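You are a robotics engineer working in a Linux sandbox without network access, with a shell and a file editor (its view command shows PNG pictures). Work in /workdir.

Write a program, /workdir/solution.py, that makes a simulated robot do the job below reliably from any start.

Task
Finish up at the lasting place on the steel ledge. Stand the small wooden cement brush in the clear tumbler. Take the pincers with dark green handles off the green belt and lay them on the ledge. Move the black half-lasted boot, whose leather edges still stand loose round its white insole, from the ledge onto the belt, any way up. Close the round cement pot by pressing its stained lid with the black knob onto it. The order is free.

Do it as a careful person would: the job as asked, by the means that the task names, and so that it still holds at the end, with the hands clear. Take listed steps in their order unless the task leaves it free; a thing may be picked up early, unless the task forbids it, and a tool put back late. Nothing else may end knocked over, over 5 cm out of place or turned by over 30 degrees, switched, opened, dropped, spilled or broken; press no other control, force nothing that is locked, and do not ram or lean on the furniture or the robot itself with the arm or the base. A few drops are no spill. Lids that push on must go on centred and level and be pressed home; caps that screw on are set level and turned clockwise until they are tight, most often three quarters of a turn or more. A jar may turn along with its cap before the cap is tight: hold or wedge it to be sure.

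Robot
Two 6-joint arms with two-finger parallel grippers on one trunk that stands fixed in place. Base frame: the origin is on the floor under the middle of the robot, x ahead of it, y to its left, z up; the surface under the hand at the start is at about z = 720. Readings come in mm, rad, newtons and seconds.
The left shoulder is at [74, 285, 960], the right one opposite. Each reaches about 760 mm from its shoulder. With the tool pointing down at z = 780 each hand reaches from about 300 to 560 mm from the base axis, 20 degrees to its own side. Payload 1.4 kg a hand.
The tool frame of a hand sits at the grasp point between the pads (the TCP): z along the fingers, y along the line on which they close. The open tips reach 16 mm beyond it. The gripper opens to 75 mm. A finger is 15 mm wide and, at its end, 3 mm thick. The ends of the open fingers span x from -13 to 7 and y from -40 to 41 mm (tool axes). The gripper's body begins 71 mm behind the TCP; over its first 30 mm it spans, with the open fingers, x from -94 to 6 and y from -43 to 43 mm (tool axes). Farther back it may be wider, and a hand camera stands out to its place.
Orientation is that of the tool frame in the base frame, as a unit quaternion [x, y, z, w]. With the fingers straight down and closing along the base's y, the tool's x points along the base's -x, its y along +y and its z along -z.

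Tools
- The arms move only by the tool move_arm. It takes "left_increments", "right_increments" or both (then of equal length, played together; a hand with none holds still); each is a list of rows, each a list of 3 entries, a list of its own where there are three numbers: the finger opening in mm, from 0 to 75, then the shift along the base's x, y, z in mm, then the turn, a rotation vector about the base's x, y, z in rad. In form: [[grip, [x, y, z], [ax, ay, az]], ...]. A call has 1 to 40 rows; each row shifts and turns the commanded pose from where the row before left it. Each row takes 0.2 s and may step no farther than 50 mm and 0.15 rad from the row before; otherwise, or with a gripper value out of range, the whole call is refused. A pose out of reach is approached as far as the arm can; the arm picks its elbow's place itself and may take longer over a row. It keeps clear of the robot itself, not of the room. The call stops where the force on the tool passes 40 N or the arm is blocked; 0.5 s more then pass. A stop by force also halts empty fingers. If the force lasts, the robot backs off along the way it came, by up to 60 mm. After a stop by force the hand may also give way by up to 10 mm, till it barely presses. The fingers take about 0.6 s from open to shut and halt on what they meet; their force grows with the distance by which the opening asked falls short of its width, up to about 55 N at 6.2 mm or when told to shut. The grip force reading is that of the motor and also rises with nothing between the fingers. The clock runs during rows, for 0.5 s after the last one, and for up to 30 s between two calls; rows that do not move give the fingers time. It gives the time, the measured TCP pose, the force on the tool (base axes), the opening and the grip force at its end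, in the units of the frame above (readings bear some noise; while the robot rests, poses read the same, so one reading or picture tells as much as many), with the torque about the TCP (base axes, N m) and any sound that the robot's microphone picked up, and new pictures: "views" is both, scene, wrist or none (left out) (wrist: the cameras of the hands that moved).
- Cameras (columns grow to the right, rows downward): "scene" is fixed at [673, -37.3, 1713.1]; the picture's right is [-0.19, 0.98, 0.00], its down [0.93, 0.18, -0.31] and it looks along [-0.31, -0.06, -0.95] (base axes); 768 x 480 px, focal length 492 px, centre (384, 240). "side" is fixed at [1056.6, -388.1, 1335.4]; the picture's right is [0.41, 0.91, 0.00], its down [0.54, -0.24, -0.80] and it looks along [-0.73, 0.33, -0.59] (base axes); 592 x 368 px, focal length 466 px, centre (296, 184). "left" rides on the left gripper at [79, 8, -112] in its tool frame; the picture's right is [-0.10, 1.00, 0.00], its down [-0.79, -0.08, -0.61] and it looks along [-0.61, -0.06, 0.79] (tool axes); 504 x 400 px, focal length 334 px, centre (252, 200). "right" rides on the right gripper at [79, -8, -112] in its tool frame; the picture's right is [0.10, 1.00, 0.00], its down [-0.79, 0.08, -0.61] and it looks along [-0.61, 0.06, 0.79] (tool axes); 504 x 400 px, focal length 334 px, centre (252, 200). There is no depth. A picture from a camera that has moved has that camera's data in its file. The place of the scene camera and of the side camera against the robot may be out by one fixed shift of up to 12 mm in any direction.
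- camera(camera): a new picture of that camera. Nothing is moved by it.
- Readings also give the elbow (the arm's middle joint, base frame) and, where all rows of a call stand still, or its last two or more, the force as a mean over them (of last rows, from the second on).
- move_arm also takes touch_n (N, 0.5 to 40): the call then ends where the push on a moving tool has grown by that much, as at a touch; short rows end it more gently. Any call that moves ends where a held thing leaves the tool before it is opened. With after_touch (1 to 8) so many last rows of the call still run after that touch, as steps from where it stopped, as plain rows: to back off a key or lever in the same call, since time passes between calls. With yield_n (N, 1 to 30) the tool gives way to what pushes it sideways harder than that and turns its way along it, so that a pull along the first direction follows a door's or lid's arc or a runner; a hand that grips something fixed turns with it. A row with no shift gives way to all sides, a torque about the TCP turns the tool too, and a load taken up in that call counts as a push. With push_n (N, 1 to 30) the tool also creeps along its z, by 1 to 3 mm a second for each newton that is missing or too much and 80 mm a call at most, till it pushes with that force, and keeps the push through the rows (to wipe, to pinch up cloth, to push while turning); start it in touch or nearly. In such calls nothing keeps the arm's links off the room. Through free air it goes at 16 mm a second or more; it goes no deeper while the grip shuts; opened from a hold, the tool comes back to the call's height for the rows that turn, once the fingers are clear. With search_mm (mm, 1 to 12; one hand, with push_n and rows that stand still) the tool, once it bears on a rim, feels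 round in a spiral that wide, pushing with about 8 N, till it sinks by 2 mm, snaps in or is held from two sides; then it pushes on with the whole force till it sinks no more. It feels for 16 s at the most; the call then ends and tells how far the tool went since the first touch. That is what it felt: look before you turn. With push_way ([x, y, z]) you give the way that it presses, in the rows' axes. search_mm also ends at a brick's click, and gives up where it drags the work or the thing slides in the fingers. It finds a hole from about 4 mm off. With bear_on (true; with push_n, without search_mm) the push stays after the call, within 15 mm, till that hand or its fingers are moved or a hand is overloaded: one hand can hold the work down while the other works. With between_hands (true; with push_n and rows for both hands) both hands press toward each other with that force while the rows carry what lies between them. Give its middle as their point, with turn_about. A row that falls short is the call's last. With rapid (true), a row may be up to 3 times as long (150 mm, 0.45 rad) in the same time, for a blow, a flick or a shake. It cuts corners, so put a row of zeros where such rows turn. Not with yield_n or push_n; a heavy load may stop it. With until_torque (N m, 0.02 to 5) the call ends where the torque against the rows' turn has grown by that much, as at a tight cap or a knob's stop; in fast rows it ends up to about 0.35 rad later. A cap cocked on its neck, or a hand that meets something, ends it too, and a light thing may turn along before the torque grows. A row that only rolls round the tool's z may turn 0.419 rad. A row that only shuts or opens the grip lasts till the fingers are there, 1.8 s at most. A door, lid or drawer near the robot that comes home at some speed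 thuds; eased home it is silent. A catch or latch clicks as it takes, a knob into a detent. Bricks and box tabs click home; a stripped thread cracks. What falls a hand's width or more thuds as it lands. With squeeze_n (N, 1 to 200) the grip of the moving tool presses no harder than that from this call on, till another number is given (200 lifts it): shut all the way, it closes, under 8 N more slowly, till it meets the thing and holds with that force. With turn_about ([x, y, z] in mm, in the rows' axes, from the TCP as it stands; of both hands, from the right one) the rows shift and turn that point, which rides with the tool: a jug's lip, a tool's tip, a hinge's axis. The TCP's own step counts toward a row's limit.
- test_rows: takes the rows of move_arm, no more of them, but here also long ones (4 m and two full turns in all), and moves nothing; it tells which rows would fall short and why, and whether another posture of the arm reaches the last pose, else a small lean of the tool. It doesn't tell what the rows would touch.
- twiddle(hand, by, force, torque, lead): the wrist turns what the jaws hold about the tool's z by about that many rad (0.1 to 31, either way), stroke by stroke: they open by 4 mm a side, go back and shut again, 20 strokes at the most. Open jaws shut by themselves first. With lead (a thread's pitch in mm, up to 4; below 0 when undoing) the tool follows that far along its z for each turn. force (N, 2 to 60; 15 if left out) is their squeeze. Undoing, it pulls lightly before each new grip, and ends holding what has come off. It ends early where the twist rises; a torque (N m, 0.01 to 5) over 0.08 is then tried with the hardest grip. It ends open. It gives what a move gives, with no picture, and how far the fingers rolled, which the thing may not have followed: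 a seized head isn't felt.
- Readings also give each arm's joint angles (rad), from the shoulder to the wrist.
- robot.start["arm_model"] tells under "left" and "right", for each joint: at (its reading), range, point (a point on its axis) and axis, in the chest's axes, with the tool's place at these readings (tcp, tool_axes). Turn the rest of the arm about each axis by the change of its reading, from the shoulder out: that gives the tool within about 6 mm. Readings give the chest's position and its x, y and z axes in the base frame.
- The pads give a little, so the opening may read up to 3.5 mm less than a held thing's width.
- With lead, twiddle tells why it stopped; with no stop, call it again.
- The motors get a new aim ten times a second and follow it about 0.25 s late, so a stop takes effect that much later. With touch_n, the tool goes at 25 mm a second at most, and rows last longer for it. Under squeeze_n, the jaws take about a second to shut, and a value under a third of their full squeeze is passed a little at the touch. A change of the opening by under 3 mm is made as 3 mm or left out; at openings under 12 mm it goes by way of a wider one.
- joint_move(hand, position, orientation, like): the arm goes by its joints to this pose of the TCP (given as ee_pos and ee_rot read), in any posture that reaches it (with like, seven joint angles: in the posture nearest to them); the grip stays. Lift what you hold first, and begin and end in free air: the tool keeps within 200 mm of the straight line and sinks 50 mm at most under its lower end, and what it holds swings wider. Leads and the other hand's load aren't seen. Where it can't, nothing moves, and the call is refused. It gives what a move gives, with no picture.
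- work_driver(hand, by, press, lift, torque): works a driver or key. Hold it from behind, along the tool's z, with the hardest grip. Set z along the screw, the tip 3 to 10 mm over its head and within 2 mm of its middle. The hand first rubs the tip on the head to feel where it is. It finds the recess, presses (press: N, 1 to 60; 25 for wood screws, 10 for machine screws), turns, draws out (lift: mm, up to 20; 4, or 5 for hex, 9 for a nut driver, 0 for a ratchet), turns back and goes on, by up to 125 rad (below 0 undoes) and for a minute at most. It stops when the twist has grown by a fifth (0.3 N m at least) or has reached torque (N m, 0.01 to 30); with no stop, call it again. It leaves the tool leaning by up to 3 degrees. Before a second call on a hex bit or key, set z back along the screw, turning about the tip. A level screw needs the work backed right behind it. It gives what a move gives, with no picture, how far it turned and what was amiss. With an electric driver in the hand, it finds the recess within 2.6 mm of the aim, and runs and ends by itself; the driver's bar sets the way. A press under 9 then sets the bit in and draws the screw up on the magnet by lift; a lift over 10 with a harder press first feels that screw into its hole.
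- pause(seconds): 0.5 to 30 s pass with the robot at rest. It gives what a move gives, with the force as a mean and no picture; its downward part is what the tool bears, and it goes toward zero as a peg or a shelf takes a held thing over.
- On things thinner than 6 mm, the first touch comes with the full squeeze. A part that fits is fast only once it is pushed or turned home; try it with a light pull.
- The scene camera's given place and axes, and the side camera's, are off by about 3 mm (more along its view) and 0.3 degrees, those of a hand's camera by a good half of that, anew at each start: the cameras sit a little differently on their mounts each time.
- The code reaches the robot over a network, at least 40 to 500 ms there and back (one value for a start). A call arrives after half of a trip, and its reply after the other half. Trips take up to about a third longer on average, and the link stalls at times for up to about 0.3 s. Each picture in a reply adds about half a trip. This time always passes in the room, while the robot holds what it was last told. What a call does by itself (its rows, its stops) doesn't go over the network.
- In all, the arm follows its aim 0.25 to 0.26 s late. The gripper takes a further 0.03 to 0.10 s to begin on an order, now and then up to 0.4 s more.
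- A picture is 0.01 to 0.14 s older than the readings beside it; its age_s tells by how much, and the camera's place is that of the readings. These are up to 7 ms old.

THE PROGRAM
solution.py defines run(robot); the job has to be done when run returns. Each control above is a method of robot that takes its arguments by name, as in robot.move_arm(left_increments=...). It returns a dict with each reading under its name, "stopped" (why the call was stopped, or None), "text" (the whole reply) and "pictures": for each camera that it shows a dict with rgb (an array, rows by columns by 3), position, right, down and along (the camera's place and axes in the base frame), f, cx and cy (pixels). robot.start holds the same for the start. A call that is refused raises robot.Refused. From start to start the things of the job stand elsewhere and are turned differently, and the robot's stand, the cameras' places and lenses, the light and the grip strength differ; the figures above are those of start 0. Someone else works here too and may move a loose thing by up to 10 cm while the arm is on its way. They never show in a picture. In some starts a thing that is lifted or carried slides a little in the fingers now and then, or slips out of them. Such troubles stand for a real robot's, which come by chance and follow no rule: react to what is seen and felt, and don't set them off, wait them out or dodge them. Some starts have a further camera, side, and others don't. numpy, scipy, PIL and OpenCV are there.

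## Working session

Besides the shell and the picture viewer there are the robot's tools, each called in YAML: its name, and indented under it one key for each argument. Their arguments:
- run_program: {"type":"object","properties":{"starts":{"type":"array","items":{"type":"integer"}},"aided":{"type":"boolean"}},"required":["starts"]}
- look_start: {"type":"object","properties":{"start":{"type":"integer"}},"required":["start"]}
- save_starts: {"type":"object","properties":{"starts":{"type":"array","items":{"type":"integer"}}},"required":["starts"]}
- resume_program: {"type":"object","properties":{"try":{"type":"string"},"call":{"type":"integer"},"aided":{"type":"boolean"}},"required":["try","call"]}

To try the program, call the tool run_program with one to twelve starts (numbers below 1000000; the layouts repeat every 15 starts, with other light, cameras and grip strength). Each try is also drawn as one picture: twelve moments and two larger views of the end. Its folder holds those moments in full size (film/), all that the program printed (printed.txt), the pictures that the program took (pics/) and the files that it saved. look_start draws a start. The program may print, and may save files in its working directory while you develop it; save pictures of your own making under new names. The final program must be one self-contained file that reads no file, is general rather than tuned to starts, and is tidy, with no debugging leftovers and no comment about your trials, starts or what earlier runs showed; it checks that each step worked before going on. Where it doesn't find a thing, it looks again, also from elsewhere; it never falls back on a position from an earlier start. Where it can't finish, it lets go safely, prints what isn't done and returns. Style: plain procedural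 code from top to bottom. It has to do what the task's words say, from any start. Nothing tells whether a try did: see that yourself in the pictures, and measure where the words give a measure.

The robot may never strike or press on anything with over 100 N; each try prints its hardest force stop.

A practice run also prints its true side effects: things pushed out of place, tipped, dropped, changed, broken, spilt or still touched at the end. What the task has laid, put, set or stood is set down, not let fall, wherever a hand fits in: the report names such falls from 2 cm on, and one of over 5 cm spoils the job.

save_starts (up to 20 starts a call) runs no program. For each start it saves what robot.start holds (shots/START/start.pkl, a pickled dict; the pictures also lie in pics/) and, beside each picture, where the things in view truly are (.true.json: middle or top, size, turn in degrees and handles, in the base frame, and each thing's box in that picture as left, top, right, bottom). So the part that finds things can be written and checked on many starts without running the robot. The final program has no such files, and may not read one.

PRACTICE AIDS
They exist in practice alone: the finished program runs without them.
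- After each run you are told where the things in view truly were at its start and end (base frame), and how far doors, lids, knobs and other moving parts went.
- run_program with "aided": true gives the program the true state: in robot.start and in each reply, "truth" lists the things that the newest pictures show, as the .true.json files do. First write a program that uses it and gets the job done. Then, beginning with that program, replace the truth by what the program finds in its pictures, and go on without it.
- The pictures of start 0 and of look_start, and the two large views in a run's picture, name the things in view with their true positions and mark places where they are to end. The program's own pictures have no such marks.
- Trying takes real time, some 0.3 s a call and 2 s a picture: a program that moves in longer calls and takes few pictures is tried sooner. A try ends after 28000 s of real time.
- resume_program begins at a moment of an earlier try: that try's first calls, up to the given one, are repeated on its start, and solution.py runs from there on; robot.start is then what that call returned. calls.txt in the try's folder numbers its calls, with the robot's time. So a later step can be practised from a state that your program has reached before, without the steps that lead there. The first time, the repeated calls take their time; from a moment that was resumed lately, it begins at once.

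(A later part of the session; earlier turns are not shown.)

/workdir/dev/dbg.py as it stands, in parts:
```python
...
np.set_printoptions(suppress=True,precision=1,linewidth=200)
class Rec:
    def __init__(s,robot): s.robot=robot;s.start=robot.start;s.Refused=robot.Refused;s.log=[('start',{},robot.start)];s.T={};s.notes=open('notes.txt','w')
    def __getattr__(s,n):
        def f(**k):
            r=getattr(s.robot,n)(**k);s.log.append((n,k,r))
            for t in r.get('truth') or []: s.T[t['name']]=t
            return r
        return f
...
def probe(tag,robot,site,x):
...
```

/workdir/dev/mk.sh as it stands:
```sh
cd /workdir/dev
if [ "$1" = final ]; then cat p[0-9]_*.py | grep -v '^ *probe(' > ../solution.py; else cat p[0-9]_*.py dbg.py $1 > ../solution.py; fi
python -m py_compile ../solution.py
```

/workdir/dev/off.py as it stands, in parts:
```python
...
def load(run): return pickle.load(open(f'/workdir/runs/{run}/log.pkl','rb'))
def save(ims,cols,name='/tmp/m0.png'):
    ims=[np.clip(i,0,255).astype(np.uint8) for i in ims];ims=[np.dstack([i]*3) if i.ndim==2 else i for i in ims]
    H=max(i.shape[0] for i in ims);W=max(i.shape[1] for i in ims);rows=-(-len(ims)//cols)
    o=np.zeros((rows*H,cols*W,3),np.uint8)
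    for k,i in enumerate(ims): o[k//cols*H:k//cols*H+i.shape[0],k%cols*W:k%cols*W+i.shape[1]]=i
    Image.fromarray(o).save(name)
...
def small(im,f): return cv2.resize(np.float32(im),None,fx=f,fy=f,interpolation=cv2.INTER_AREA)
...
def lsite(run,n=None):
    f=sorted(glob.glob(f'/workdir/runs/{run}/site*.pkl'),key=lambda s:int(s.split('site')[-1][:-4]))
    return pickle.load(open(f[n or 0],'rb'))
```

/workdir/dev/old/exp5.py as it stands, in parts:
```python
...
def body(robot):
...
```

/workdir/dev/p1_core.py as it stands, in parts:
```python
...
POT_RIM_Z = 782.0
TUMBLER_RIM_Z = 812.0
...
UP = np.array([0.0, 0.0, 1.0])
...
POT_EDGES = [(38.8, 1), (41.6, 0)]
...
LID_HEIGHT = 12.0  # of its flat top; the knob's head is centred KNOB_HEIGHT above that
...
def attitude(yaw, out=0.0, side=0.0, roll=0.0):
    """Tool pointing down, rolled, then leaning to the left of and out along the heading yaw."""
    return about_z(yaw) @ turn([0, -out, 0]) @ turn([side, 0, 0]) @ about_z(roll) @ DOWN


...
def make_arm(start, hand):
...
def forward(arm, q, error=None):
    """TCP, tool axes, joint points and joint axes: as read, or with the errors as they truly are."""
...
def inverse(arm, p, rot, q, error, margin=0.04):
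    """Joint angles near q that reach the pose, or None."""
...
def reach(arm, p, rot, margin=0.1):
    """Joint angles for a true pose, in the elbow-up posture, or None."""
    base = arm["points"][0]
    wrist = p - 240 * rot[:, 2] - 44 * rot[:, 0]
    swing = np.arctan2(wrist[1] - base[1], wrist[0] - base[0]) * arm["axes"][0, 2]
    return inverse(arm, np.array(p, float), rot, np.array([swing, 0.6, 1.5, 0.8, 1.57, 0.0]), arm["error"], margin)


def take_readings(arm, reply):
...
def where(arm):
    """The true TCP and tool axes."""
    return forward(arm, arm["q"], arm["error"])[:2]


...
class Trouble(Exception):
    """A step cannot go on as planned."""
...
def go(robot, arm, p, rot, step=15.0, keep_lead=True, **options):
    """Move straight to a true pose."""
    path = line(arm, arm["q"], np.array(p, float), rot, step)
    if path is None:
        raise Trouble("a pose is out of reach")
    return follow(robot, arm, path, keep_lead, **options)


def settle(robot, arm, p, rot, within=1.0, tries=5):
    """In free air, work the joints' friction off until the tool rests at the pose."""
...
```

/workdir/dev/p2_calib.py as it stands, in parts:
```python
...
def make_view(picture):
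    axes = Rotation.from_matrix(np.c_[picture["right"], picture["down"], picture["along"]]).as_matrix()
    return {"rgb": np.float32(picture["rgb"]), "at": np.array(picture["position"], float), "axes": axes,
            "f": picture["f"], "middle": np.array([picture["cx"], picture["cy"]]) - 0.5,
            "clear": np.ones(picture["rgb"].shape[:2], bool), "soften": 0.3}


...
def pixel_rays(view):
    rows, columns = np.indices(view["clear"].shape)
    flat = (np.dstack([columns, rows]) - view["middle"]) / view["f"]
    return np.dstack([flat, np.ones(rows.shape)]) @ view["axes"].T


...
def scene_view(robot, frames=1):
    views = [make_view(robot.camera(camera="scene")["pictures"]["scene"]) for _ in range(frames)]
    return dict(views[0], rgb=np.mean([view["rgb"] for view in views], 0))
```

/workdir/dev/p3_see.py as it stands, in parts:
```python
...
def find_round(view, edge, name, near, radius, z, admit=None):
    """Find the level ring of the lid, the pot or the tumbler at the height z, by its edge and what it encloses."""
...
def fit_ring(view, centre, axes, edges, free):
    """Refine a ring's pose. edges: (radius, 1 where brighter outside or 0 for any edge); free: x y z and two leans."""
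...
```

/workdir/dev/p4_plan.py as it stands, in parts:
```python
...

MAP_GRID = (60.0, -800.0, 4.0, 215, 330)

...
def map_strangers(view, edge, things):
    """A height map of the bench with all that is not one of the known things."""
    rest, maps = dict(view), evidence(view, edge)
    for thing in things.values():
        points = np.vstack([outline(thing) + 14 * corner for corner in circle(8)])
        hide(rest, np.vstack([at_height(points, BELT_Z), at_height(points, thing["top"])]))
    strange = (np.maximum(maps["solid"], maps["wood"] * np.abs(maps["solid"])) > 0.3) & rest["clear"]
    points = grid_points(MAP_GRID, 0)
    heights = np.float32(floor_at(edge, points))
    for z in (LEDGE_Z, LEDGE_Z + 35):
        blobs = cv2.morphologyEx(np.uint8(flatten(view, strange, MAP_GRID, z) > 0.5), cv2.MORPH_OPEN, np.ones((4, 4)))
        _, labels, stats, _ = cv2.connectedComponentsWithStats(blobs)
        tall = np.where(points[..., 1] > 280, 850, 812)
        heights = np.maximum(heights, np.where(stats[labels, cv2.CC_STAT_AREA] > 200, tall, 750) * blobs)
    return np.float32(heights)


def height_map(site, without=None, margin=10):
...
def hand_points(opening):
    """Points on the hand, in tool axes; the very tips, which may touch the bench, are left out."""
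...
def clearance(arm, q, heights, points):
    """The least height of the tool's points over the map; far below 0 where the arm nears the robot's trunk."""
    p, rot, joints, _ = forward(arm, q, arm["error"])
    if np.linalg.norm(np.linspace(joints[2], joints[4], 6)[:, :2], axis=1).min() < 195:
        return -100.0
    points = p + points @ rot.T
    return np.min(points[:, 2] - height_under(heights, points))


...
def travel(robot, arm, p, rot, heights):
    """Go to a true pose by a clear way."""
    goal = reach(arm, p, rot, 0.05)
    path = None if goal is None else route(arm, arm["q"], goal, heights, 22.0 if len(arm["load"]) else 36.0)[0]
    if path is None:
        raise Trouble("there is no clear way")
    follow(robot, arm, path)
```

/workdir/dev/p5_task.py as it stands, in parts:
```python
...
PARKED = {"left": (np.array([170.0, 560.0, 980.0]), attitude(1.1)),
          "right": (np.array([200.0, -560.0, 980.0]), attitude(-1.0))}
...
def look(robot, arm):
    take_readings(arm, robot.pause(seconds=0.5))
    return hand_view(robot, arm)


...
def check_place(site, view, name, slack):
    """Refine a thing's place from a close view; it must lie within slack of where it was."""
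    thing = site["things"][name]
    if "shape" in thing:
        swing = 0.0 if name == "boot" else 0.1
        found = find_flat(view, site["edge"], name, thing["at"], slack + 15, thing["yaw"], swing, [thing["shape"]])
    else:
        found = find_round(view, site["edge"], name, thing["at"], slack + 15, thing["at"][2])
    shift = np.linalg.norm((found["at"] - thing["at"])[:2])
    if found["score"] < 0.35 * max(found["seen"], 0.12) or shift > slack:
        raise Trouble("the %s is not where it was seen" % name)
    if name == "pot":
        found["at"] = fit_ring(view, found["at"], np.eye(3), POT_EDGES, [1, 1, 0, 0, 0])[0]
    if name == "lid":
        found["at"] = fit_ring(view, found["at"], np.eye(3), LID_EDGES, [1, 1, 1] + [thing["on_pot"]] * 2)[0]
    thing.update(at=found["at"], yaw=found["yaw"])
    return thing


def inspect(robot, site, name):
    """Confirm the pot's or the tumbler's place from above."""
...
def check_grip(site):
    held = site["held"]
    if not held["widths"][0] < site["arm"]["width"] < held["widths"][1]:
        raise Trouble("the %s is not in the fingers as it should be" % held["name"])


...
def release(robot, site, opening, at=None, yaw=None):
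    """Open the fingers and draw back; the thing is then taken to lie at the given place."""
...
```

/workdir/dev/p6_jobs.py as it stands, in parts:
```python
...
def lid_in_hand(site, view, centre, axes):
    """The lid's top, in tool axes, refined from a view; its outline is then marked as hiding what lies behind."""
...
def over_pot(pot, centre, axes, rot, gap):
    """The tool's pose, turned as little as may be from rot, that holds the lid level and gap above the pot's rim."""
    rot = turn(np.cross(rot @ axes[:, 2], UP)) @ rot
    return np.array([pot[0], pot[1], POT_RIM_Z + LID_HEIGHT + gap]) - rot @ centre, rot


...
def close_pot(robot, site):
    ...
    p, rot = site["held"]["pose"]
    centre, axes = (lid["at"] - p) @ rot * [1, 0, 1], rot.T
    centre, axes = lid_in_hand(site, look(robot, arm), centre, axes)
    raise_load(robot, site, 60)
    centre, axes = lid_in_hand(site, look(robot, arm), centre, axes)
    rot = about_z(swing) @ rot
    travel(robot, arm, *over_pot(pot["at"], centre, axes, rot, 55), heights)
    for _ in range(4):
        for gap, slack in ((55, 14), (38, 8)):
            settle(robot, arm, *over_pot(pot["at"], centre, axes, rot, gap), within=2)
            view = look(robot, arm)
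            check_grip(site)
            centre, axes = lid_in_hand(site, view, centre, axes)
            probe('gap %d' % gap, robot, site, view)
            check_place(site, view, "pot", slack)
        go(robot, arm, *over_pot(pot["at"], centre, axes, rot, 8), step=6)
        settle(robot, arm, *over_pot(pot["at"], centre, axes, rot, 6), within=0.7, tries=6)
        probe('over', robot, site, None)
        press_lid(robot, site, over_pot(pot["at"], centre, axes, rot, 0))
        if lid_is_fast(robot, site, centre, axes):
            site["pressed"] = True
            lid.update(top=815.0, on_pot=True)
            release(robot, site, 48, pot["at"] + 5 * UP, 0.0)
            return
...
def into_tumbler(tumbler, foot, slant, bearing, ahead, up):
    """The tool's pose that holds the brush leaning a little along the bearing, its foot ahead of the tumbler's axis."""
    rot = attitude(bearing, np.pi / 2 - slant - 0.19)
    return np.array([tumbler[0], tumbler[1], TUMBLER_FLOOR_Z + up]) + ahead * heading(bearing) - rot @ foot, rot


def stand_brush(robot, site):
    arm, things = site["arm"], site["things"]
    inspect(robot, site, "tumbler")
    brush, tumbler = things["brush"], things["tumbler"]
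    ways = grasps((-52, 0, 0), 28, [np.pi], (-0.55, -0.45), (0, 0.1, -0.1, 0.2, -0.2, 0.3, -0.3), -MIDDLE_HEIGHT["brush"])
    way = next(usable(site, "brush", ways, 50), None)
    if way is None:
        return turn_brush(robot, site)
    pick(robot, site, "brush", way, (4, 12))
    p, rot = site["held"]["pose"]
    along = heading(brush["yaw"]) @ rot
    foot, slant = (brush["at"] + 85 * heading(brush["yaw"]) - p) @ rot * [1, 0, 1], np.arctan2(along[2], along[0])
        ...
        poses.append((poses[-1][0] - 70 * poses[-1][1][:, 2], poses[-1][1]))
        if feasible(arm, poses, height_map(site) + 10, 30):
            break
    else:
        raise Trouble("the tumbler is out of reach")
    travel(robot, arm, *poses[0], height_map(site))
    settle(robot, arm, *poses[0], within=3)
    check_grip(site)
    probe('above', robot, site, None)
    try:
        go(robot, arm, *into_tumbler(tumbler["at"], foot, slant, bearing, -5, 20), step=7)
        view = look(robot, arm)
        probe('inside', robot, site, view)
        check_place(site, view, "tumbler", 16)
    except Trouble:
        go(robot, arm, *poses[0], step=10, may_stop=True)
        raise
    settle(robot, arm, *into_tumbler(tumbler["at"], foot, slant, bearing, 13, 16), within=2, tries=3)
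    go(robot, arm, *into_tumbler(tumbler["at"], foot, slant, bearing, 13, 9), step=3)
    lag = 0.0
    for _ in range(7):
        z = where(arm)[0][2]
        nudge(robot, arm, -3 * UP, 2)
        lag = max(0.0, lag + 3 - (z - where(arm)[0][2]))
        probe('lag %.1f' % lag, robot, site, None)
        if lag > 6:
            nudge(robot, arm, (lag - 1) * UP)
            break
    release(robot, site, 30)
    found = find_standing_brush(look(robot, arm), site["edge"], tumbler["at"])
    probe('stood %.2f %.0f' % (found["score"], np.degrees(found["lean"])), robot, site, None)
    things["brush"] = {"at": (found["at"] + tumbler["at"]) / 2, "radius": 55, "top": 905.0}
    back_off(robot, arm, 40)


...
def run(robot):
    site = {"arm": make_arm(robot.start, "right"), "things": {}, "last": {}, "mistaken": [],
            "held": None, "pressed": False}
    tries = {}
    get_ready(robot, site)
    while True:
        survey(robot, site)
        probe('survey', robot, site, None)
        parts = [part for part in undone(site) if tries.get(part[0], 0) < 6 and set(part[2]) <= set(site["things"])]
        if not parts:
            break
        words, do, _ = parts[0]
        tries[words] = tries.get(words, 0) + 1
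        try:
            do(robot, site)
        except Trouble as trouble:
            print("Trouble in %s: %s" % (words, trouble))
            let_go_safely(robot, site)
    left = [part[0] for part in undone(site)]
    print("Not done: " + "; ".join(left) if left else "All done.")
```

View /tmp/m0.png

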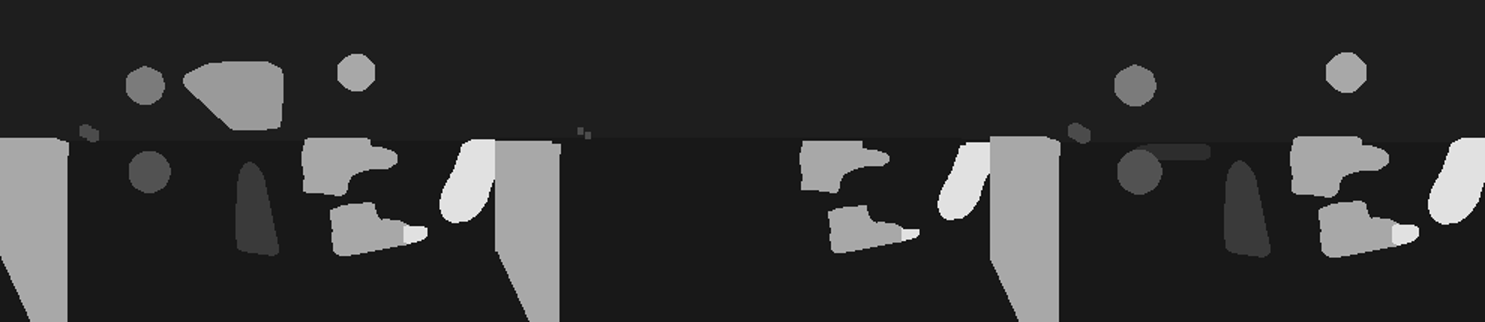

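```bash
cd /workdir/dev && cat > x_body.py <<'E'

def run(robot):
    import pickle,re
    arm=make_arm(robot.start,'right');unknown=np.full(MAP_GRID[3:], 870, np.float32)
    for each in (make_arm(robot.start, "left"), arm):
        travel(robot, each, *PARKED[each["hand"]], unknown)
    out=[]
    for y,z,yaw,o in [(140,900,1.2,0.1),(140,900,1.2,0.5),(140,900,1.2,0.85),(0,900,1.0,0.0),(0,900,1.0,0.5),(60,860,1.6,0.85),(200,900,1.7,0.85),(-100,800,0.6,0.0),(-100,760,0,0.0),(-200,760,0,0.0),(0,760,0.8,0.0),(100,760,1.0,0.1),(-100,760,0,0.4),(-250,760,0,0.4),(0,760,2.0,0.4)]:
        P,R=np.array([400.,y,z]),attitude(yaw,o)
        try: travel(robot,arm,P+[0,0,1000-z-60],R,unknown-30)
        except Trouble as t: print(y,z,t);continue
        p,rot=arm['aim']
        rows=[[75,(P-p).tolist(),[0,0,0]]]+[[75,[-8,0,0],[0,0,0]]]*39
        r=robot.test_rows(right_increments=rows)
        out.append((P,R,r['text']))
    pickle.dump((arm,out),open('body.pkl','wb'))
E
sh mk.sh x_body.py
```

```text
(no output)
```

run_program:
  starts: [0]

```text
start 0: the program ran to its end; ended at 47 s after 24 calls; force stops 0; side effects: none; picture: runs/012_start0/film.png
truly, at the start (base frame, mm): cement brush middle [457.0, -310.0, 720.0], turned 0.0 degrees; tea glass top [245.0, 147.0, 732.0], turned -98.0 degrees; lasting pincers middle [604.0, -134.0, 724.0], turned -177.0 degrees; steel ledge top [307.0, 350.0, 720.0], turned 0.0 degrees; half-lasted boot middle [330.0, -181.0, 755.0], turned -89.0 degrees; cement pot middle [279.0, -411.0, 751.0], turned -172.0 degrees; outer ball margin of the first open boot middle [247.0, -203.0, 799.0], turned to 72.0 degrees (shut 0.0, open 125.0); outer heel margin of the first open boot middle [246.0, -130.0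, 790.0], turned to 72.0 degrees (shut 0.0, open 125.0); tumbler middle [245.0, 147.0, 766.0], turned -98.0 degrees; inner heel margin of the first open boot middle [241.0, -135.0, 730.0], turned to 72.0 degrees (shut 0.0, open 125.0); lasted boot middle [516.0, 116.0, 749.0], turned 84.0 degrees; cement pot lid middle [510.0, -400.0, 733.0], turned 0.0 degrees; green pincer handle middle [609.0, -109.0, 724.0], turned to 12.9 degrees (shut 0.0, open 32.0)
truly, at the end (base frame, mm): cement brush middle [457.0, -310.0, 720.0], turned 0.0 degrees; tea glass top [245.0, 147.0, 732.0], turned -98.0 degrees; lasting pincers middle [604.0, -134.0, 724.0], turned -177.0 degrees; steel ledge top [307.0, 350.0, 720.0], turned 0.0 degrees; half-lasted boot middle [330.0, -181.0, 755.0], turned -89.0 degrees; cement pot middle [279.0, -411.0, 751.0], turned -172.0 degrees; lasted boot middle [516.0, 116.0, 749.0], turned 84.0 degrees; outer heel margin of the first open boot middle [246.0, -130.0, 790.0], turned to 72.0 degrees (shut 0.0, open 125.0); tumbler middle [245.0, 147.0, 766.0], turned -98.0 degrees; outer ball margin of the first open boot middle [247.0, -203.0, 799.0], turned to 72.0 degrees (shut 0.0, open 125.0); inner heel margin of the first open boot middle [241.0, -135.0, 730.0], turned to 72.0 degrees (shut 0.0, open 125.0); green pincer handle middle [609.0, -109.0, 724.0], turned to 12.9 degrees (shut 0.0, open 32.0); lasted boot middle [640.0, 192.0, 749.0], turned 102.0 degrees; flask cap middle [152.0, 722.0, 636.0], turned 0.0 degrees; lasted boot middle [526.0, 446.0, 779.0], turned -19.0 degrees; lasted boot middle [543.0, 638.0, 779.0], turned 2.0 degrees
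truly, parts that move: outer ball margin of the first open boot turns from 0 (shut) to 125 (open) degrees: 72 at the start, 72 to 72 on the way, 72 at the end; outer heel margin of the first open boot turns from 0 (shut) to 125 (open) degrees: 72 at the start, 72 to 72 on the way, 72 at the end; inner heel margin of the first open boot turns from 0 (shut) to 125 (open) degrees: 72 at the start, 72 to 72 on the way, 72 at the end; green pincer handle turns from 0 (shut) to 32 (open) degrees: 12.9 at the start, 12.9 to 12.9 on the way, 12.9 at the end; start button slides from 0 (shut) to 4 (open) mm: -0 at the start, -0 to -0 on the way, -0 at the end
140 900 there is no clear way
0 900 there is no clear way
0 760 there is no clear way
100 760 there is no clear way
```

```bash
cd /workdir/dev && cat > t3.py <<'E'
exec(open('/workdir/dev/off.py').read())
import re
arm,out=pickle.load(open('/workdir/runs/012_start0/body.pkl','rb'))
print(out[0][2][:700])
for P,R,t in out:
    print(P,[ (m[:90]) for m in re.findall(r'[Rr]ows? \d+[^;.]*',t)][:2])
E
python t3.py
```

```text
every row is in reach
[400. 140. 900.] []
[400. 140. 900.] []
[400.   0. 900.] []
[400.  60. 860.] ['row 26, 27, 28, 29, 30, 31, 32, 33, 34, 35, 36, 37, 38, 39, 40 (row 26: the arm would meet']
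[400. 200. 900.] ["row 37, 38, 39, 40 (row 37: the arm would meet the robot's body"]
[ 400. -100.  800.] ['row 26, 27, 28, 29, 30, 31, 32, 33, 34, 35, 36, 37, 38, 39, 40 (row 26: the arm would meet']
[ 400. -100.  760.] ["row 30, 31, 32, 33, 34, 35, 36, 37, 38, 39, 40 (row 30: the arm would meet the robot's bod"]
[ 400. -200.  760.] ['row 28, 29, 30, 31, 32, 33, 34, 35, 36, 37, 38, 39, 40 (row 28: the arm would meet the rob']
[ 400. -100.  760.] ['row 14, 15, 16, 17, 18, 19, 20, 21, 22, 23, 24, 25, 26, 27, 28, 29, 30, 31, 32, 33, 34, 35']
[ 400. -250.  760.] ['row 13, 14, 15, 16, 17, 18, 19, 20, 21, 22, 23, 24, 25, 26, 27, 28, 29, 30, 31, 32, 33, 34']
[400.   0. 760.] ['row 21, 22, 23, 24, 25, 26, 27, 28, 29, 30, 31, 32, 33, 34, 35, 36, 37, 38, 39, 40 (row 21']
```

```bash
cd /workdir/dev && cat > t3.py <<'E'
exec(open('/workdir/dev/off.py').read())
import re
arm,out=pickle.load(open('/workdir/runs/012_start0/body.pkl','rb'))
C=[(140,900,1.2,0.1),(140,900,1.2,0.5),(140,900,1.2,0.85),(0,900,1.0,0.0),(0,900,1.0,0.5),(60,860,1.6,0.85),(200,900,1.7,0.85),(-100,800,0.6,0.0),(-100,760,0,0.0),(-200,760,0,0.0),(0,760,0.8,0.0),(100,760,1.0,0.1),(-100,760,0,0.4),(-250,760,0,0.4),(0,760,2.0,0.4)]
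for P,R,t in out:
    m=re.search(r'\(row (\d+): ([^)]*)',t);n=int(m[1]) if m else 41
    q=reach(arm,P,R);ok=0
    for k in range(n-1):
        q2=inverse(arm,P-[8*k,0,0],R,q,None,0)
        if q2 is None: break
        q=q2;ok=k
    p,rot,J,_=forward(arm,q)
    print(p,n,ok,m and m[2][:60],'r',np.linalg.norm(np.linspace(J[2], J[4], 20)[:, :2], axis=1).min().round(),J[2],J[3],J[4],J[5],q*10)
E
python t3.py
```

```text
[ 88. 140. 900.] 41 39 None r 70.0 [  64.1 -174.6 1202.3] [  72.    67.7 1132.8] [  74.2  136.8 1085.1] [  79.2  117.4 1036. ] [15.4  4.1 16.8  5.8 17.3  3. ]
[ 88. 140. 900.] 41 39 None r 54.0 [  58.5 -222.5 1217.9] [  54.3   -3.1 1093.7] [  52.7   77.9 1071.4] [  62.9   75.3 1019.5] [15.9  2.2 21.1  0.  18.6  2.6]
[ 88.  -0. 900.] 41 39 None r 67.0 [  59.9 -301.7 1223.3] [  65.1  -65.9 1134.1] [  66.5    1.2 1083.7] [  74.9  -20.4 1036. ] [15.5 -0.8 22.6  5.3 18.2  4.9]
[208.  60. 860.] 26 24 the arm would meet the robot's body; short by 8.0 mm and 0.0 r 201.0 [  90.7 -246.3 1220.9] [ 185.2  -80.7 1055.8] [ 224.9  -11.2 1030.3] [210.   -9.4 979.5] [10.5  1.6 23.7 -1.5 11.7 -3.8]
[120. 200. 900.] 37 35 the arm would meet the robot's body; short by 8.0 mm and 0.0 r 112.0 [  82.7 -173.1 1200.8] [ 122.8   51.3 1092.9] [ 137.1  131.3 1071.8] [ 129.   131.2 1019.5] [13.9  4.2 18.3  0.6 13.4 -2.1]
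[ 208. -100.  800.] 26 24 the arm would meet the robot's body; short by 5.0 mm and 0.0 r 237.0 [ 126.2 -219.2 1210.4] [ 244.2  -75.2 1040.3] [269.3 -44.6 966.2] [244.3 -75.2 931. ] [ 8.8  3.3 22.3  5.9 15.7  2.8]
[ 176. -100.  760.] 30 28 the arm would meet the robot's body; short by 4.0 mm and 0.0 r 234.0 [ 130.2 -212.2 1207.6] [ 219.9 -100.  1000.3] [244.6 -69.1 926.2] [ 219.9 -100.   891. ] [ 9.   3.6 24.2  3.7 15.7  9. ]
[ 192. -200.  760.] 28 26 the arm would meet the robot's body; short by 8.0 mm and 0.0 r 290.0 [ 125.7 -262.6 1218.3] [ 235.9 -200.  1000.3] [ 270.3 -180.4  926.2] [ 235.9 -200.   891. ] [ 5.2  2.1 26.4  2.9 15.7  5.2]
[ 304. -100.  760.] 14 12 the arm would meet the robot's body; short by 10.0 mm and 0. r 262.0 [ 151.7 -216.5 1202.9] [ 263.4 -114.9 1000.9] [307.6 -74.6 942. ] [ 293.4 -100.   897.8] [ 7.4  4.  23.3  1.  18.4  7. ]
[ 312. -250.  760.] 13 11 the arm would meet the robot's body; short by 3.0 mm and 0.0 r 315.0 [ 137.6 -282.9 1217.5] [ 260.1 -256.   998.7] [ 323.4 -242.1  945.3] [ 301.4 -250.   897.8] [ 2.2  2.3 26.3 -1.1 16.5  2. ]
[248.  -0. 760.] 21 19 the arm would meet the robot's body; short by 7.0 mm and 0.0 r 223.0 [ 149.6 -174.2 1187.5] [ 249.2  -34.5 1002.7] [280.6   9.5 938.4] [252.4  -9.6 897.8] [  9.5   5.3  21.    3.   12.3 -10.1]
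```

```bash
cd /workdir/dev && cat > t3.py <<'E'
exec(open('/workdir/dev/off.py').read())
import re
arm,out=pickle.load(open('/workdir/runs/012_start0/body.pkl','rb'))
for P,R,t in out:
    m=re.search(r'\(row (\d+): ([^)]*)',t);n=int(m[1]) if m else 41
    p=P-[8*(n-2),0,0];pts=p+hand_points(75)@R.T
    print(p,n,[int(pts[pts[:,2]<z,0].min()) if (pts[:,2]<z).any() else None for z in range(820,920,10)])
L=load('011_start0');v=make_view(L[32][2]['pictures']['scene'])
for px in ((240,115),(243,95),(675,165),(262,5)):
    r=pixel_rays(v)[px[1],px[0]];print([ (v['at']+r*(z-v['at'][2])/r[2]).round() for z in (800,850,880)])
E
python t3.py
```

```text
[ 88. 140. 900.] 41 [None, None, None, None, None, None, None, None, 50, 44]
[ 88. 140. 900.] 41 [None, None, None, None, None, None, None, 19, 12, 12]
[ 88.   0. 900.] 41 [None, None, None, None, None, None, None, None, 54, 47]
[208.  60. 860.] 26 [None, None, None, 192, 163, 158, 154, 150, 146, 142]
[120. 200. 900.] 37 [None, None, None, None, None, None, None, 117, 76, 72]
[ 208. -100.  800.] 26 [176, 176, 174, 171, 169, 169, 166, 166, 110, 110]
[ 176. -100.  760.] 30 [172, 172, 170, 170, 71, 71, 71, 71, 71, 71]
[ 192. -200.  760.] 28 [188, 188, 186, 186, 87, 87, 87, 87, 87, 87]
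[ 304. -100.  760.] 14 [172, 162, 162, 152, 152, 152, 152, 152, 152, 152]
[ 312. -250.  760.] 13 [180, 170, 170, 160, 160, 160, 160, 160, 160, 160]
[248.   0. 760.] 21 [184, 184, 180, 175, 175, 175, 175, 175, 175, 175]
[array([ 160., -448.,  800.]), array([ 188., -426.,  850.]), array([ 205., -412.,  880.])]
[array([ 110., -456.,  800.]), array([ 141., -433.,  850.]), array([ 160., -419.,  880.])]
[array([104., 465., 800.]), array([136., 437., 850.]), array([154., 421., 880.])]
[array([-133., -480.,  800.]), array([ -89., -456.,  850.]), array([ -63., -441.,  880.])]
```

```bash
cd /workdir/dev && python - <<'E'
import re
def sub(f,a,b,n=1):
    s=open(f).read();assert s.count(a)>=1,(f,a);open(f,'w').write(s.replace(a,b,n))
sub('p4_plan.py','''        heights = np.maximum(heights, np.where(stats[labels, cv2.CC_STAT_AREA] > 200, tall, 750) * blobs)
    return np.float32(heights)''','''        heights = np.maximum(heights, np.where(stats[labels, cv2.CC_STAT_AREA] > 200, tall, 750) * blobs)
    heights[points[..., 0] < PLINTH_FRONT] = PLINTH_TOP
    heights[np.hypot(points[..., 0] - 60, np.abs(points[..., 1]) - 300) < 80] = 1100
    return np.float32(heights)''')
sub('p4_plan.py','MAP_GRID = (60.0, -800.0, 4.0, 215, 330)','MAP_GRID = (-60.0, -800.0, 4.0, 245, 330)\nPLINTH_FRONT, PLINTH_TOP = 166.0, 862.0')
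sub('p4_plan.py','''"""A height map of the bench with all that is not one of the known things."""''','''"""A height map of the bench, the robot's plinth and shoulders, and all else that is not one of the known things."""''')
sub('p4_plan.py','< 195:','< 110:')
sub('p4_plan.py',"nears the robot's trunk","nears the robot's mast")
sub('p5_task.py','''        found["at"] = fit_ring(view, found["at"], np.eye(3), POT_EDGES, [1, 1, 0, 0, 0])[0]''','''        found["at"] = fit_ring(view, found["at"], np.eye(3), POT_EDGES, [1, 1, 1, 0, 0])[0]''')
sub('p6_jobs.py','np.array([pot[0], pot[1], POT_RIM_Z + LID_HEIGHT + gap]) - rot @ centre','pot + (LID_HEIGHT + gap) * UP - rot @ centre')
sub('p6_jobs.py','''        for gap, slack in ((55, 14), (38, 8)):
            settle(robot, arm, *over_pot(pot["at"], centre, axes, rot, gap), within=2)
            view = look(robot, arm)
            check_grip(site)
            centre, axes = lid_in_hand(site, view, centre, axes)
            probe('gap %d' % gap, robot, site, view)
            check_place(site, view, "pot", slack)
''','''        settle(robot, arm, *over_pot(pot["at"], centre, axes, rot, 58), within=2)
        view = look(robot, arm)
        check_grip(site)
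        centre, axes = lid_in_hand(site, view, centre, axes)
        seen, _, strength = fit_ring(view, pot["at"], np.eye(3), POT_EDGES, [1, 1, 0, 0, 0])
        probe('rim %s %.2f' % (seen - pot["at"], strength), robot, site, None)
        if strength < 0.14 or np.linalg.norm(seen - pot["at"]) > 4:
            raise Trouble("the pot is not where it was seen")
''')
sub('p6_jobs.py','tries.get(part[0], 0) < 6','tries.get(part[0], 0) < TRIES')
sub('p1_core.py','UP = np','TRIES = 6\nUP = np')
sub('dbg.py','class Rec','TRIES=2\nclass Rec')
E
sh mk.sh
```

```text
(no output)
```

run_program:
  starts: [0]
  aided: true

```text
start 0: the program ran to its end; ended at 324 s after 197 calls; force stops 0; side effects: none; picture: runs/013_start0/film.png
truly, at the start (base frame, mm): cement brush middle [457.0, -310.0, 720.0], turned 0.0 degrees; tea glass top [245.0, 147.0, 732.0], turned -98.0 degrees; lasting pincers middle [604.0, -134.0, 724.0], turned -177.0 degrees; steel ledge top [307.0, 350.0, 720.0], turned 0.0 degrees; half-lasted boot middle [330.0, -181.0, 755.0], turned -89.0 degrees; cement pot middle [279.0, -411.0, 751.0], turned -172.0 degrees; outer ball margin of the first open boot middle [247.0, -203.0, 799.0], turned to 72.0 degrees (shut 0.0, open 125.0); outer heel margin of the first open boot middle [246.0, -130.0, 790.0], turned to 72.0 degrees (shut 0.0, open 125.0); tumbler middle [245.0, 147.0, 766.0], turned -98.0 degrees; inner heel margin of the first open boot middle [241.0, -135.0, 730.0], turned to 72.0 degrees (shut 0.0, open 125.0); lasted boot middle [516.0, 116.0, 749.0], turned 84.0 degrees; cement pot lid middle [510.0, -400.0, 733.0], turned 0.0 degrees; green pincer handle middle [609.0, -109.0, 724.0], turned to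 12.9 degrees (shut 0.0, open 32.0)
truly, at the end (base frame, mm): cement brush middle [256.0, 192.0, 816.0], turned 172.0 degrees; tea glass top [249.0, 160.0, 732.0], turned -100.0 degrees; lasting pincers middle [535.0, -394.0, 724.0], turned -134.0 degrees; steel ledge top [307.0, 350.0, 720.0], turned 0.0 degrees; half-lasted boot middle [330.0, -181.0, 755.0], turned -89.0 degrees; cement pot middle [280.0, -411.0, 751.0], turned -172.0 degrees; cement pot lid middle [280.0, -411.0, 792.0], turned -14.0 degrees; flask cap middle [152.0, 722.0, 636.0], turned 0.0 degrees; outer ball margin of the first open boot middle [247.0, -203.0, 799.0], turned to 72.0 degrees (shut 0.0, open 125.0); lasted boot middle [526.0, 446.0, 779.0], turned -19.0 degrees; lasted boot middle [543.0, 638.0, 779.0], turned 2.0 degrees; start button middle [551.0, -717.0, 788.0], slid to -0.0 (shut 0.0, open 4.0)
truly, parts that move: outer ball margin of the first open boot turns from 0 (shut) to 125 (open) degrees: 72 at the start, 72 to 72 on the way, 72 at the end; outer heel margin of the first open boot turns from 0 (shut) to 125 (open) degrees: 72 at the start, 72 to 72 on the way, 72 at the end; inner heel margin of the first open boot turns from 0 (shut) to 125 (open) degrees: 72 at the start, 72 to 72 on the way, 72 at the end; green pincer handle turns from 0 (shut) to 32 (open) degrees: 12.9 at the start, -0 to 12.9 on the way, 0 at the end; start button slides from 0 (shut) to 4 (open) mm: -0 at the start, -0 to -0 on the way, -0 at the end; belt direction switch turns from -40 (shut) to 40 (open) degrees: -40 at the start, -40 to -40 on the way, -40 at the end; stop button slides from 0 (shut) to 4 (open) mm: -0 at the start, -0 to -0 on the way, -0 at the end; line lamp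 switch turns from -12 (shut) to 12 (open) degrees: 12 at the start, 12 to 12 on the way, 12 at the end
Trouble in moving the boot onto the belt: the arm stopped: stopped in row 7 (right hand): the held thing left the tool; the commanded pose is now the measured one
Trouble in laying the pincers on the ledge: the pincers are out of reach
Trouble in laying the pincers on the ledge: the pincers are out of reach
Not done: moving the boot onto the belt; laying the pincers on the ledge
```

```bash
cd /workdir/runs/013_start0 && cat notes.txt
```

```text
32 t59.3 survey lid[518, -404]0.78 pot[287, -416]0.75 tum[252, 148]0.77 bru[463, -313]0.57 pin[616, -132]0.69 boo[274, -259]0.80
56 rim [-0.  -0.9  0. ] 0.29 p[ 274.8 -412.2  877.8] F-0 w22.3 true[ -2.   0. 860.] tilt1
60 over p[ 275.9 -411.1  825.2] F1 w22.3 true[ -1.   0. 808.] tilt1
70 contact p[ 276.3 -411.9  808.2] F9 w22.3 true[  0.   0. 792.] tilt0
79 pressed p[ 275.2 -411.3  804.7] F30 w22.3 true[  0.   0. 792.] tilt0
89 pull 0.93 p[ 274.6 -411.1  820.1] F-4 w22.3 true[  0.   0. 803.] tilt1
98 t145.8 survey lid[291, -408]0.48 pot[291, -408]0.48 tum[252, 148]0.77 bru[462, -314]0.66 pin[616, -132]0.69 boo[274, -259]0.80
114 above p[257.  162.5 977.8] F2 w7.9 true[  0.  14. 918.] tilt12
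119 inside p[256.9 162.5 889. ] F1 w7.8 tumbler d[4.5 9. ] 0.31/0.53
124 lag 2.6 p[265.3 191.2 882. ] F2 w7.8 true[  6.  33. 823.] tilt11
127 lag 2.8 p[265.3 191.5 879.2] F1 w7.8 true[  6.  32. 820.] tilt11
130 lag 3.7 p[265.9 191.5 877.1] F1 w7.9 true[  6.  33. 818.] tilt11
133 lag 5.0 p[266.6 192.6 875.3] F3 w7.9 true[  7.  32. 816.] tilt11
136 lag 8.0 p[266.6 193.7 875.4] F3 w7.8 true[  6.  33. 816.] tilt10
143 stood 1.00 22 p[250.9 130.2 933.3] F0 w29.9 true[  7.  32. 816.] tilt10
149 t227.0 survey lid[291, -408]0.48 pot[291, -408]0.48 tum[257, 162]0.71 bru[288, 153]1.00 pin[616, -132]0.69 boo[274, -259]0.80
169 t265.0 survey lid[291, -408]0.49 pot[291, -408]0.49 tum[255, 164]0.71 bru[286, 155]1.00 pin[591, -139]0.67 boo[274, -259]0.80
189 t305.4 survey lid[291, -408]0.49 pot[291, -408]0.49 tum[257, 162]0.71 bru[288, 153]1.00 pin[546, -400]0.66 boo[274, -259]0.80
193 t314.0 survey lid[291, -410]0.47 pot[291, -410]0.47 tum[257, 162]0.70 bru[288, 153]1.00 pin[546, -400]0.65 boo[274, -259]0.80
197 t322.7 survey lid[291, -408]0.48 pot[291, -408]0.48 tum[255, 164]0.70 bru[286, 155]1.00 pin[546, -400]0.65 boo[274, -259]0.80
```

View /workdir/runs/013_start0/film.png

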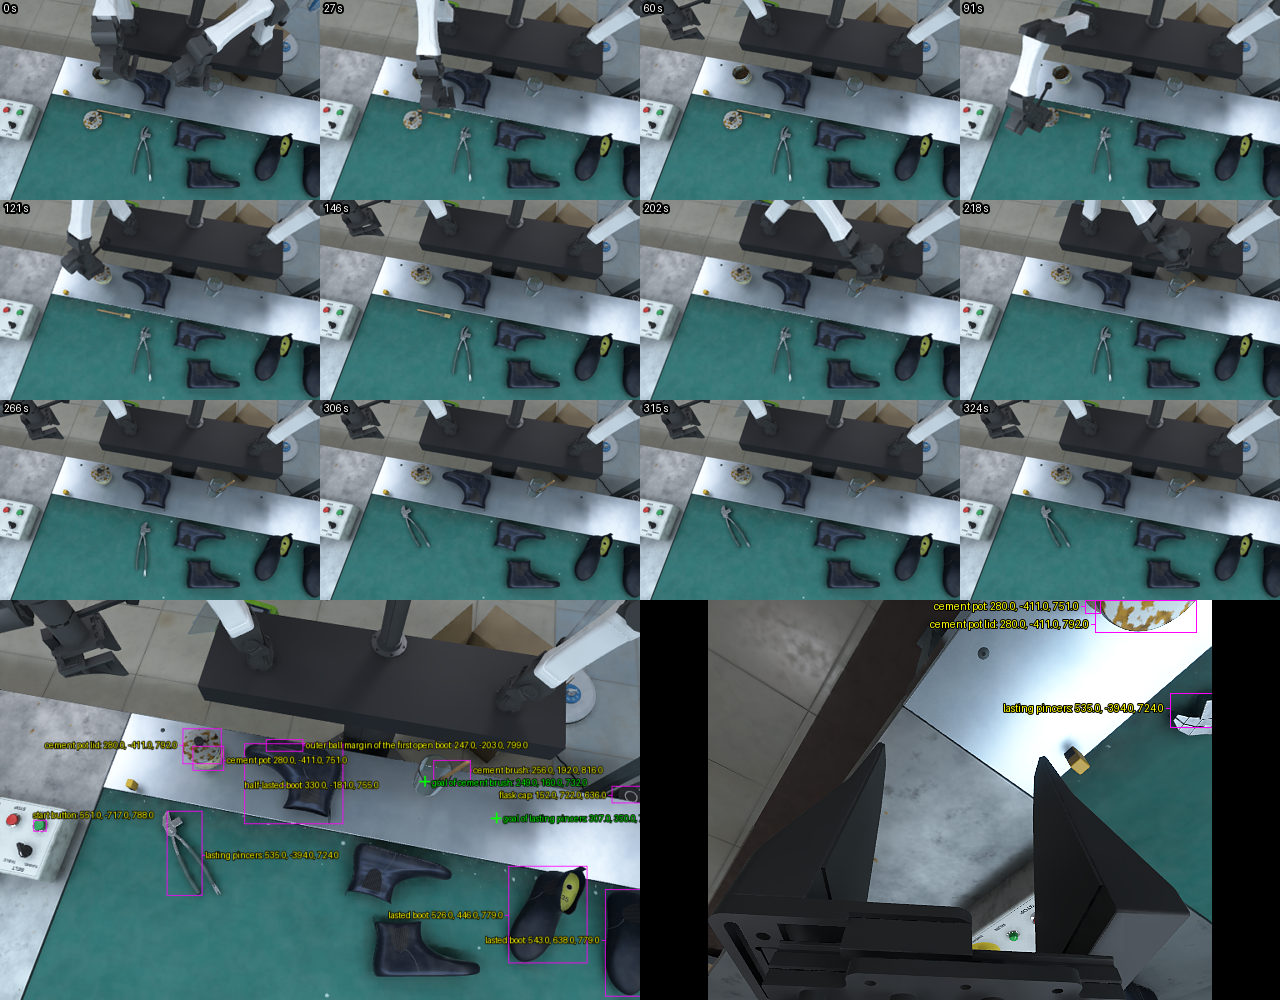

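```bash
cd /workdir/dev && cat > sh.py <<'E'
exec(open('/workdir/dev/off.py').read())
# usage: sh.py run first last [cam] -> montage of pictures + compact call list
L=load(sys.argv[1]);a,b=int(sys.argv[2]),int(sys.argv[3]);cam=sys.argv[4] if len(sys.argv)>4 else 'right'
ims=[]
for i,(n,k,r) in enumerate(L):
    if a<=i<=b and cam in r['pictures']:
        im=np.ascontiguousarray(r['pictures'][cam]['rgb'][:300] if cam=='right' else r['pictures'][cam]['rgb'][60:360,130:634]).copy();cv2.putText(im,str(i),(4,18),0,0.6,(255,255,0),2);ims.append(im)
if len(ims)>6: ims=[small(i,0.7) for i in ims]
save(ims,4 if len(ims)>6 else 3);print(len(ims))
E
cat > cl.py <<'E'
exec(open('/workdir/dev/off.py').read())
L=load(sys.argv[1]);a,b=int(sys.argv[2]),int(sys.argv[3]);arm=lsite(sys.argv[1])['arm']
for i,(n,k,r) in enumerate(L):
    if a<=i<=b and n=='move_arm':
        take_readings(arm,r);rows=k.get('right_increments',[]);p,R=where(arm)
        print(i,len(rows),'g',rows[-1][0] if rows else '',np.sum([x[1] for x in rows],0).round(),p,'F',arm['force'].round(),'w',arm['width'],(r['stopped'] or '')[:70],'OOR' if 'out of reach' in r['text'] else '')
E
python sh.py 013_start0 99 185; python cl.py 013_start0 150 186
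```

```text
16
150 21 g 75.0 [ 366.  426. -162.] [ 569.  -139.5  818.6] F [-10.  -3.   0.] w 75.0  
153 5 g 75.0 [ 27.   3. -54.] [ 598.  -134.3  766.1] F [-1. -0.  0.] w 75.0  
154 1 g 75.0 [-3. -2. -2.] [ 594.9 -137.3  759.5] F [2. 2. 1.] w 75.0  
155 1 g 75.0 [-0.  1.  4.] [ 594.8 -137.   760. ] F [-0. -1. -2.] w 75.0  
158 3 g 75.0 [  8.   1. -17.] [ 602.6 -135.7  748. ] F [-9. -3.  1.] w 75.0  
159 1 g 75.0 [ 0. -0. -5.] [ 602.7 -135.5  745.2] F [-5. -1.  1.] w 75.0  
160 1 g 75.0 [-0. -0. -3.] [ 604.2 -136.   741.9] F [-13.  -4.   2.] w 75.0  
161 1 g 75.0 [-2.  0.  1.] [ 602.9 -136.4  739.5] F [ 3.  1. -0.] w 75.0  
162 4 g 75.0 [  5.   1. -12.] [ 606.6 -135.3  731.4] F [-8. -3.  2.] w 75.0  
163 6 g 0.0 [0. 0. 0.] [ 607.4 -135.5  730.8] F [-1. -1.  1.] w 43.0  
164 7 g 0.0 [-1.  1. 51.] [ 603.3 -136.   768.1] F [-1.  0.  0.] w 0.0 stopped in row 7 (right hand): the held thing left the tool; the comma 
165 4 g 75.0 [0. 0. 0.] [ 603.3 -136.1  768.2] F [-0. -0. -0.] w 74.8  
166 8 g 75.0 [-35.  -6.  82.] [ 571.  -142.6  845.7] F [7. 2. 0.] w 74.8  
167 21 g 75.0 [-361. -424.  125.] [ 201.1 -563.1  979.2] F [ 4. -4.  2.] w 74.8  
170 21 g 75.0 [ 350.  421. -158.] [ 555.6 -144.5  823.3] F [-0. -1.  1.] w 74.8  
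173 5 g 75.0 [ 20.   3. -57.] [ 574.4 -140.   764.2] F [-9. -3.  1.] w 74.8  
176 3 g 75.0 [  7.  -2. -21.] [ 581.3 -142.3  743.3] F [-8. -2.  1.] w 74.8  
177 4 g 75.0 [  4.   0. -15.] [ 587.1 -142.6  730.8] F [-8. -2.  2.] w 74.8  
178 6 g 0.0 [0. 0. 0.] [ 589.2 -141.3  731. ] F [-2.  1.  1.] w 43.2  
179 7 g 0.0 [ 1.  2. 52.] [ 574.3 -145.3  748.8] F [ 4.  2. -6.] w 43.2  
180 3 g 0.0 [15.  4. 28.] [ 591.2 -140.3  778.1] F [15.  4. -6.] w 43.2  
181 13 g 0.0 [ -61. -267.  -29.] [ 531.7 -400.6  757.4] F [ 4.  0. -5.] w 43.2  
182 4 g 0.0 [ 12.  -1. -16.] [ 547.9 -402.4  754.8] F [-2.  0. -2.] w 43.2  
183 1 g 0.0 [ -5.   0. -14.] [ 543.2 -401.5  739.9] F [ 1. -0. -2.] w 43.2  
184 5 g 0.0 [  0.  -1. -13.] [ 543.9 -402.   731.8] F [-4.  2. -0.] w 43.2  
185 4 g 67.2 [0. 0. 0.] [ 545.1 -401.6  732.4] F [-3.  1. -0.] w 67.2  
186 8 g 67.2 [-26. -17.  85.] [ 521.3 -420.3  809. ] F [ 1.  1. -3.] w 67.2  
```

View /tmp/m0.png

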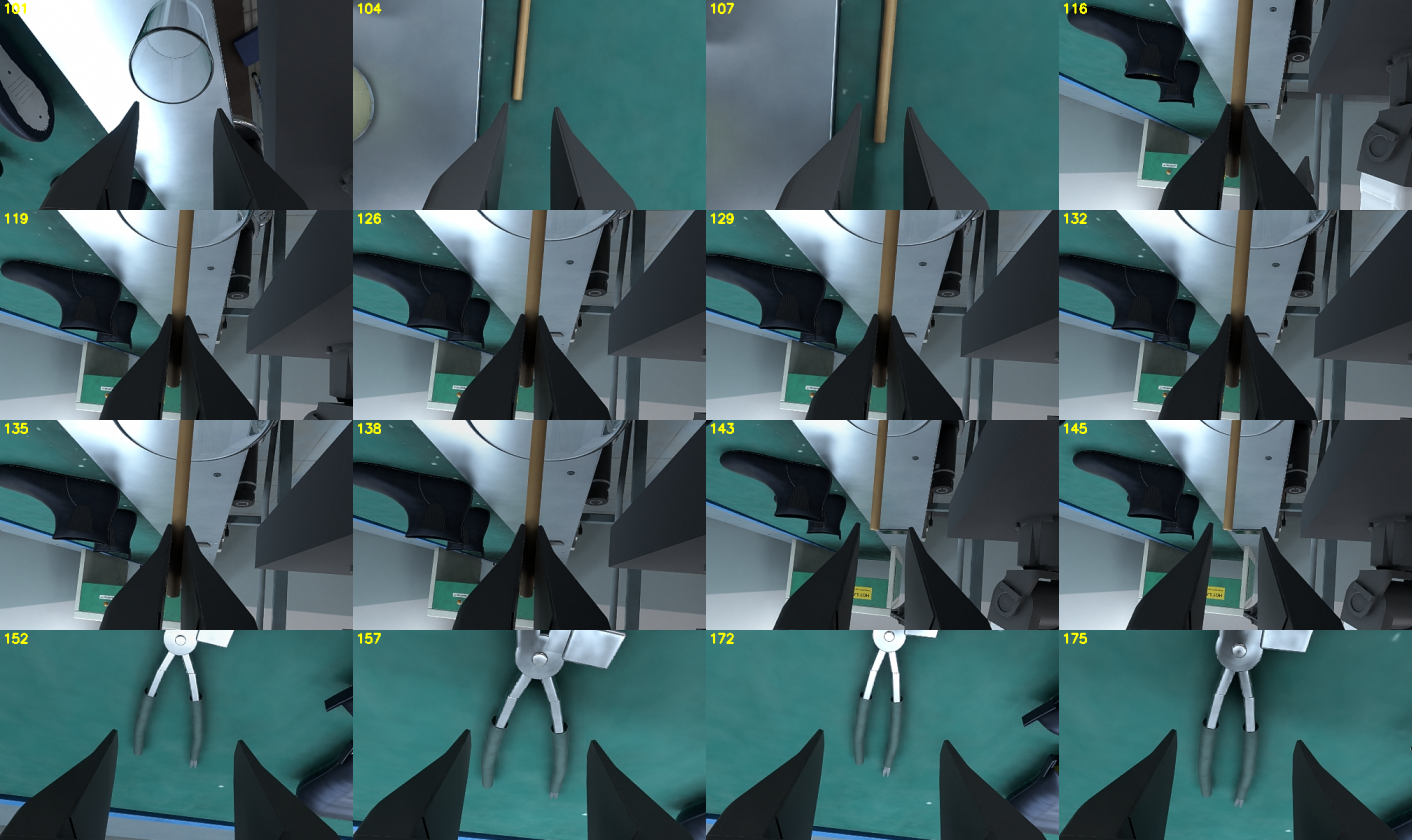

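```bash
cd /workdir/dev && cat > ed.py <<'E'
def sub(f,a,b,n=1):
    s=open(f).read();assert s.count(a)>=1,(f,a);open(f,'w').write(s.replace(a,b,n))
def between(f,a,b,new):
    s=open(f).read();i=s.index(a);j=s.index(b,i) if b else len(s);open(f,'w').write(s[:i]+new+s[j:])
E
python - <<'E'
from ed import *
between('p6_jobs.py','''    try:
        go(robot, arm, *into_tumbler''','''    settle(robot, arm, *into_tumbler(tumbler["at"], foot, slant, bearing, 13, 16)''','''    found = find_round(scene_view(robot, 2), site["edge"], "tumbler", surveyed, 40, TUMBLER_RIM_Z)
    probe('scene %s %.2f' % (found["at"] - surveyed, found["score"]), robot, site, None)
    if found["score"] < 0.3 or np.linalg.norm(found["at"] - surveyed) > 6:
        raise Trouble("the tumbler is not where it was seen")
    go(robot, arm, *into_tumbler(tumbler["at"], foot, slant, bearing, -5, 20), step=7)
''')
sub('p6_jobs.py','''    inspect(robot, site, "tumbler")
''','''    surveyed = things["tumbler"]["at"]
    inspect(robot, site, "tumbler")
''')
sub('p6_jobs.py','''    probe('above', robot, site, None)
''','')
sub('p6_jobs.py','''        probe('lag %.1f' % lag, robot, site, None)
''','')
sub('p6_jobs.py','''    release(robot, site, 30)
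''','''    probe('lag %.1f' % lag, robot, site, None)
    release(robot, site, 30)
''')
sub('dbg.py','TRIES=2','TRIES=4')
E
sh mk.sh
```

```text
(no output)
```

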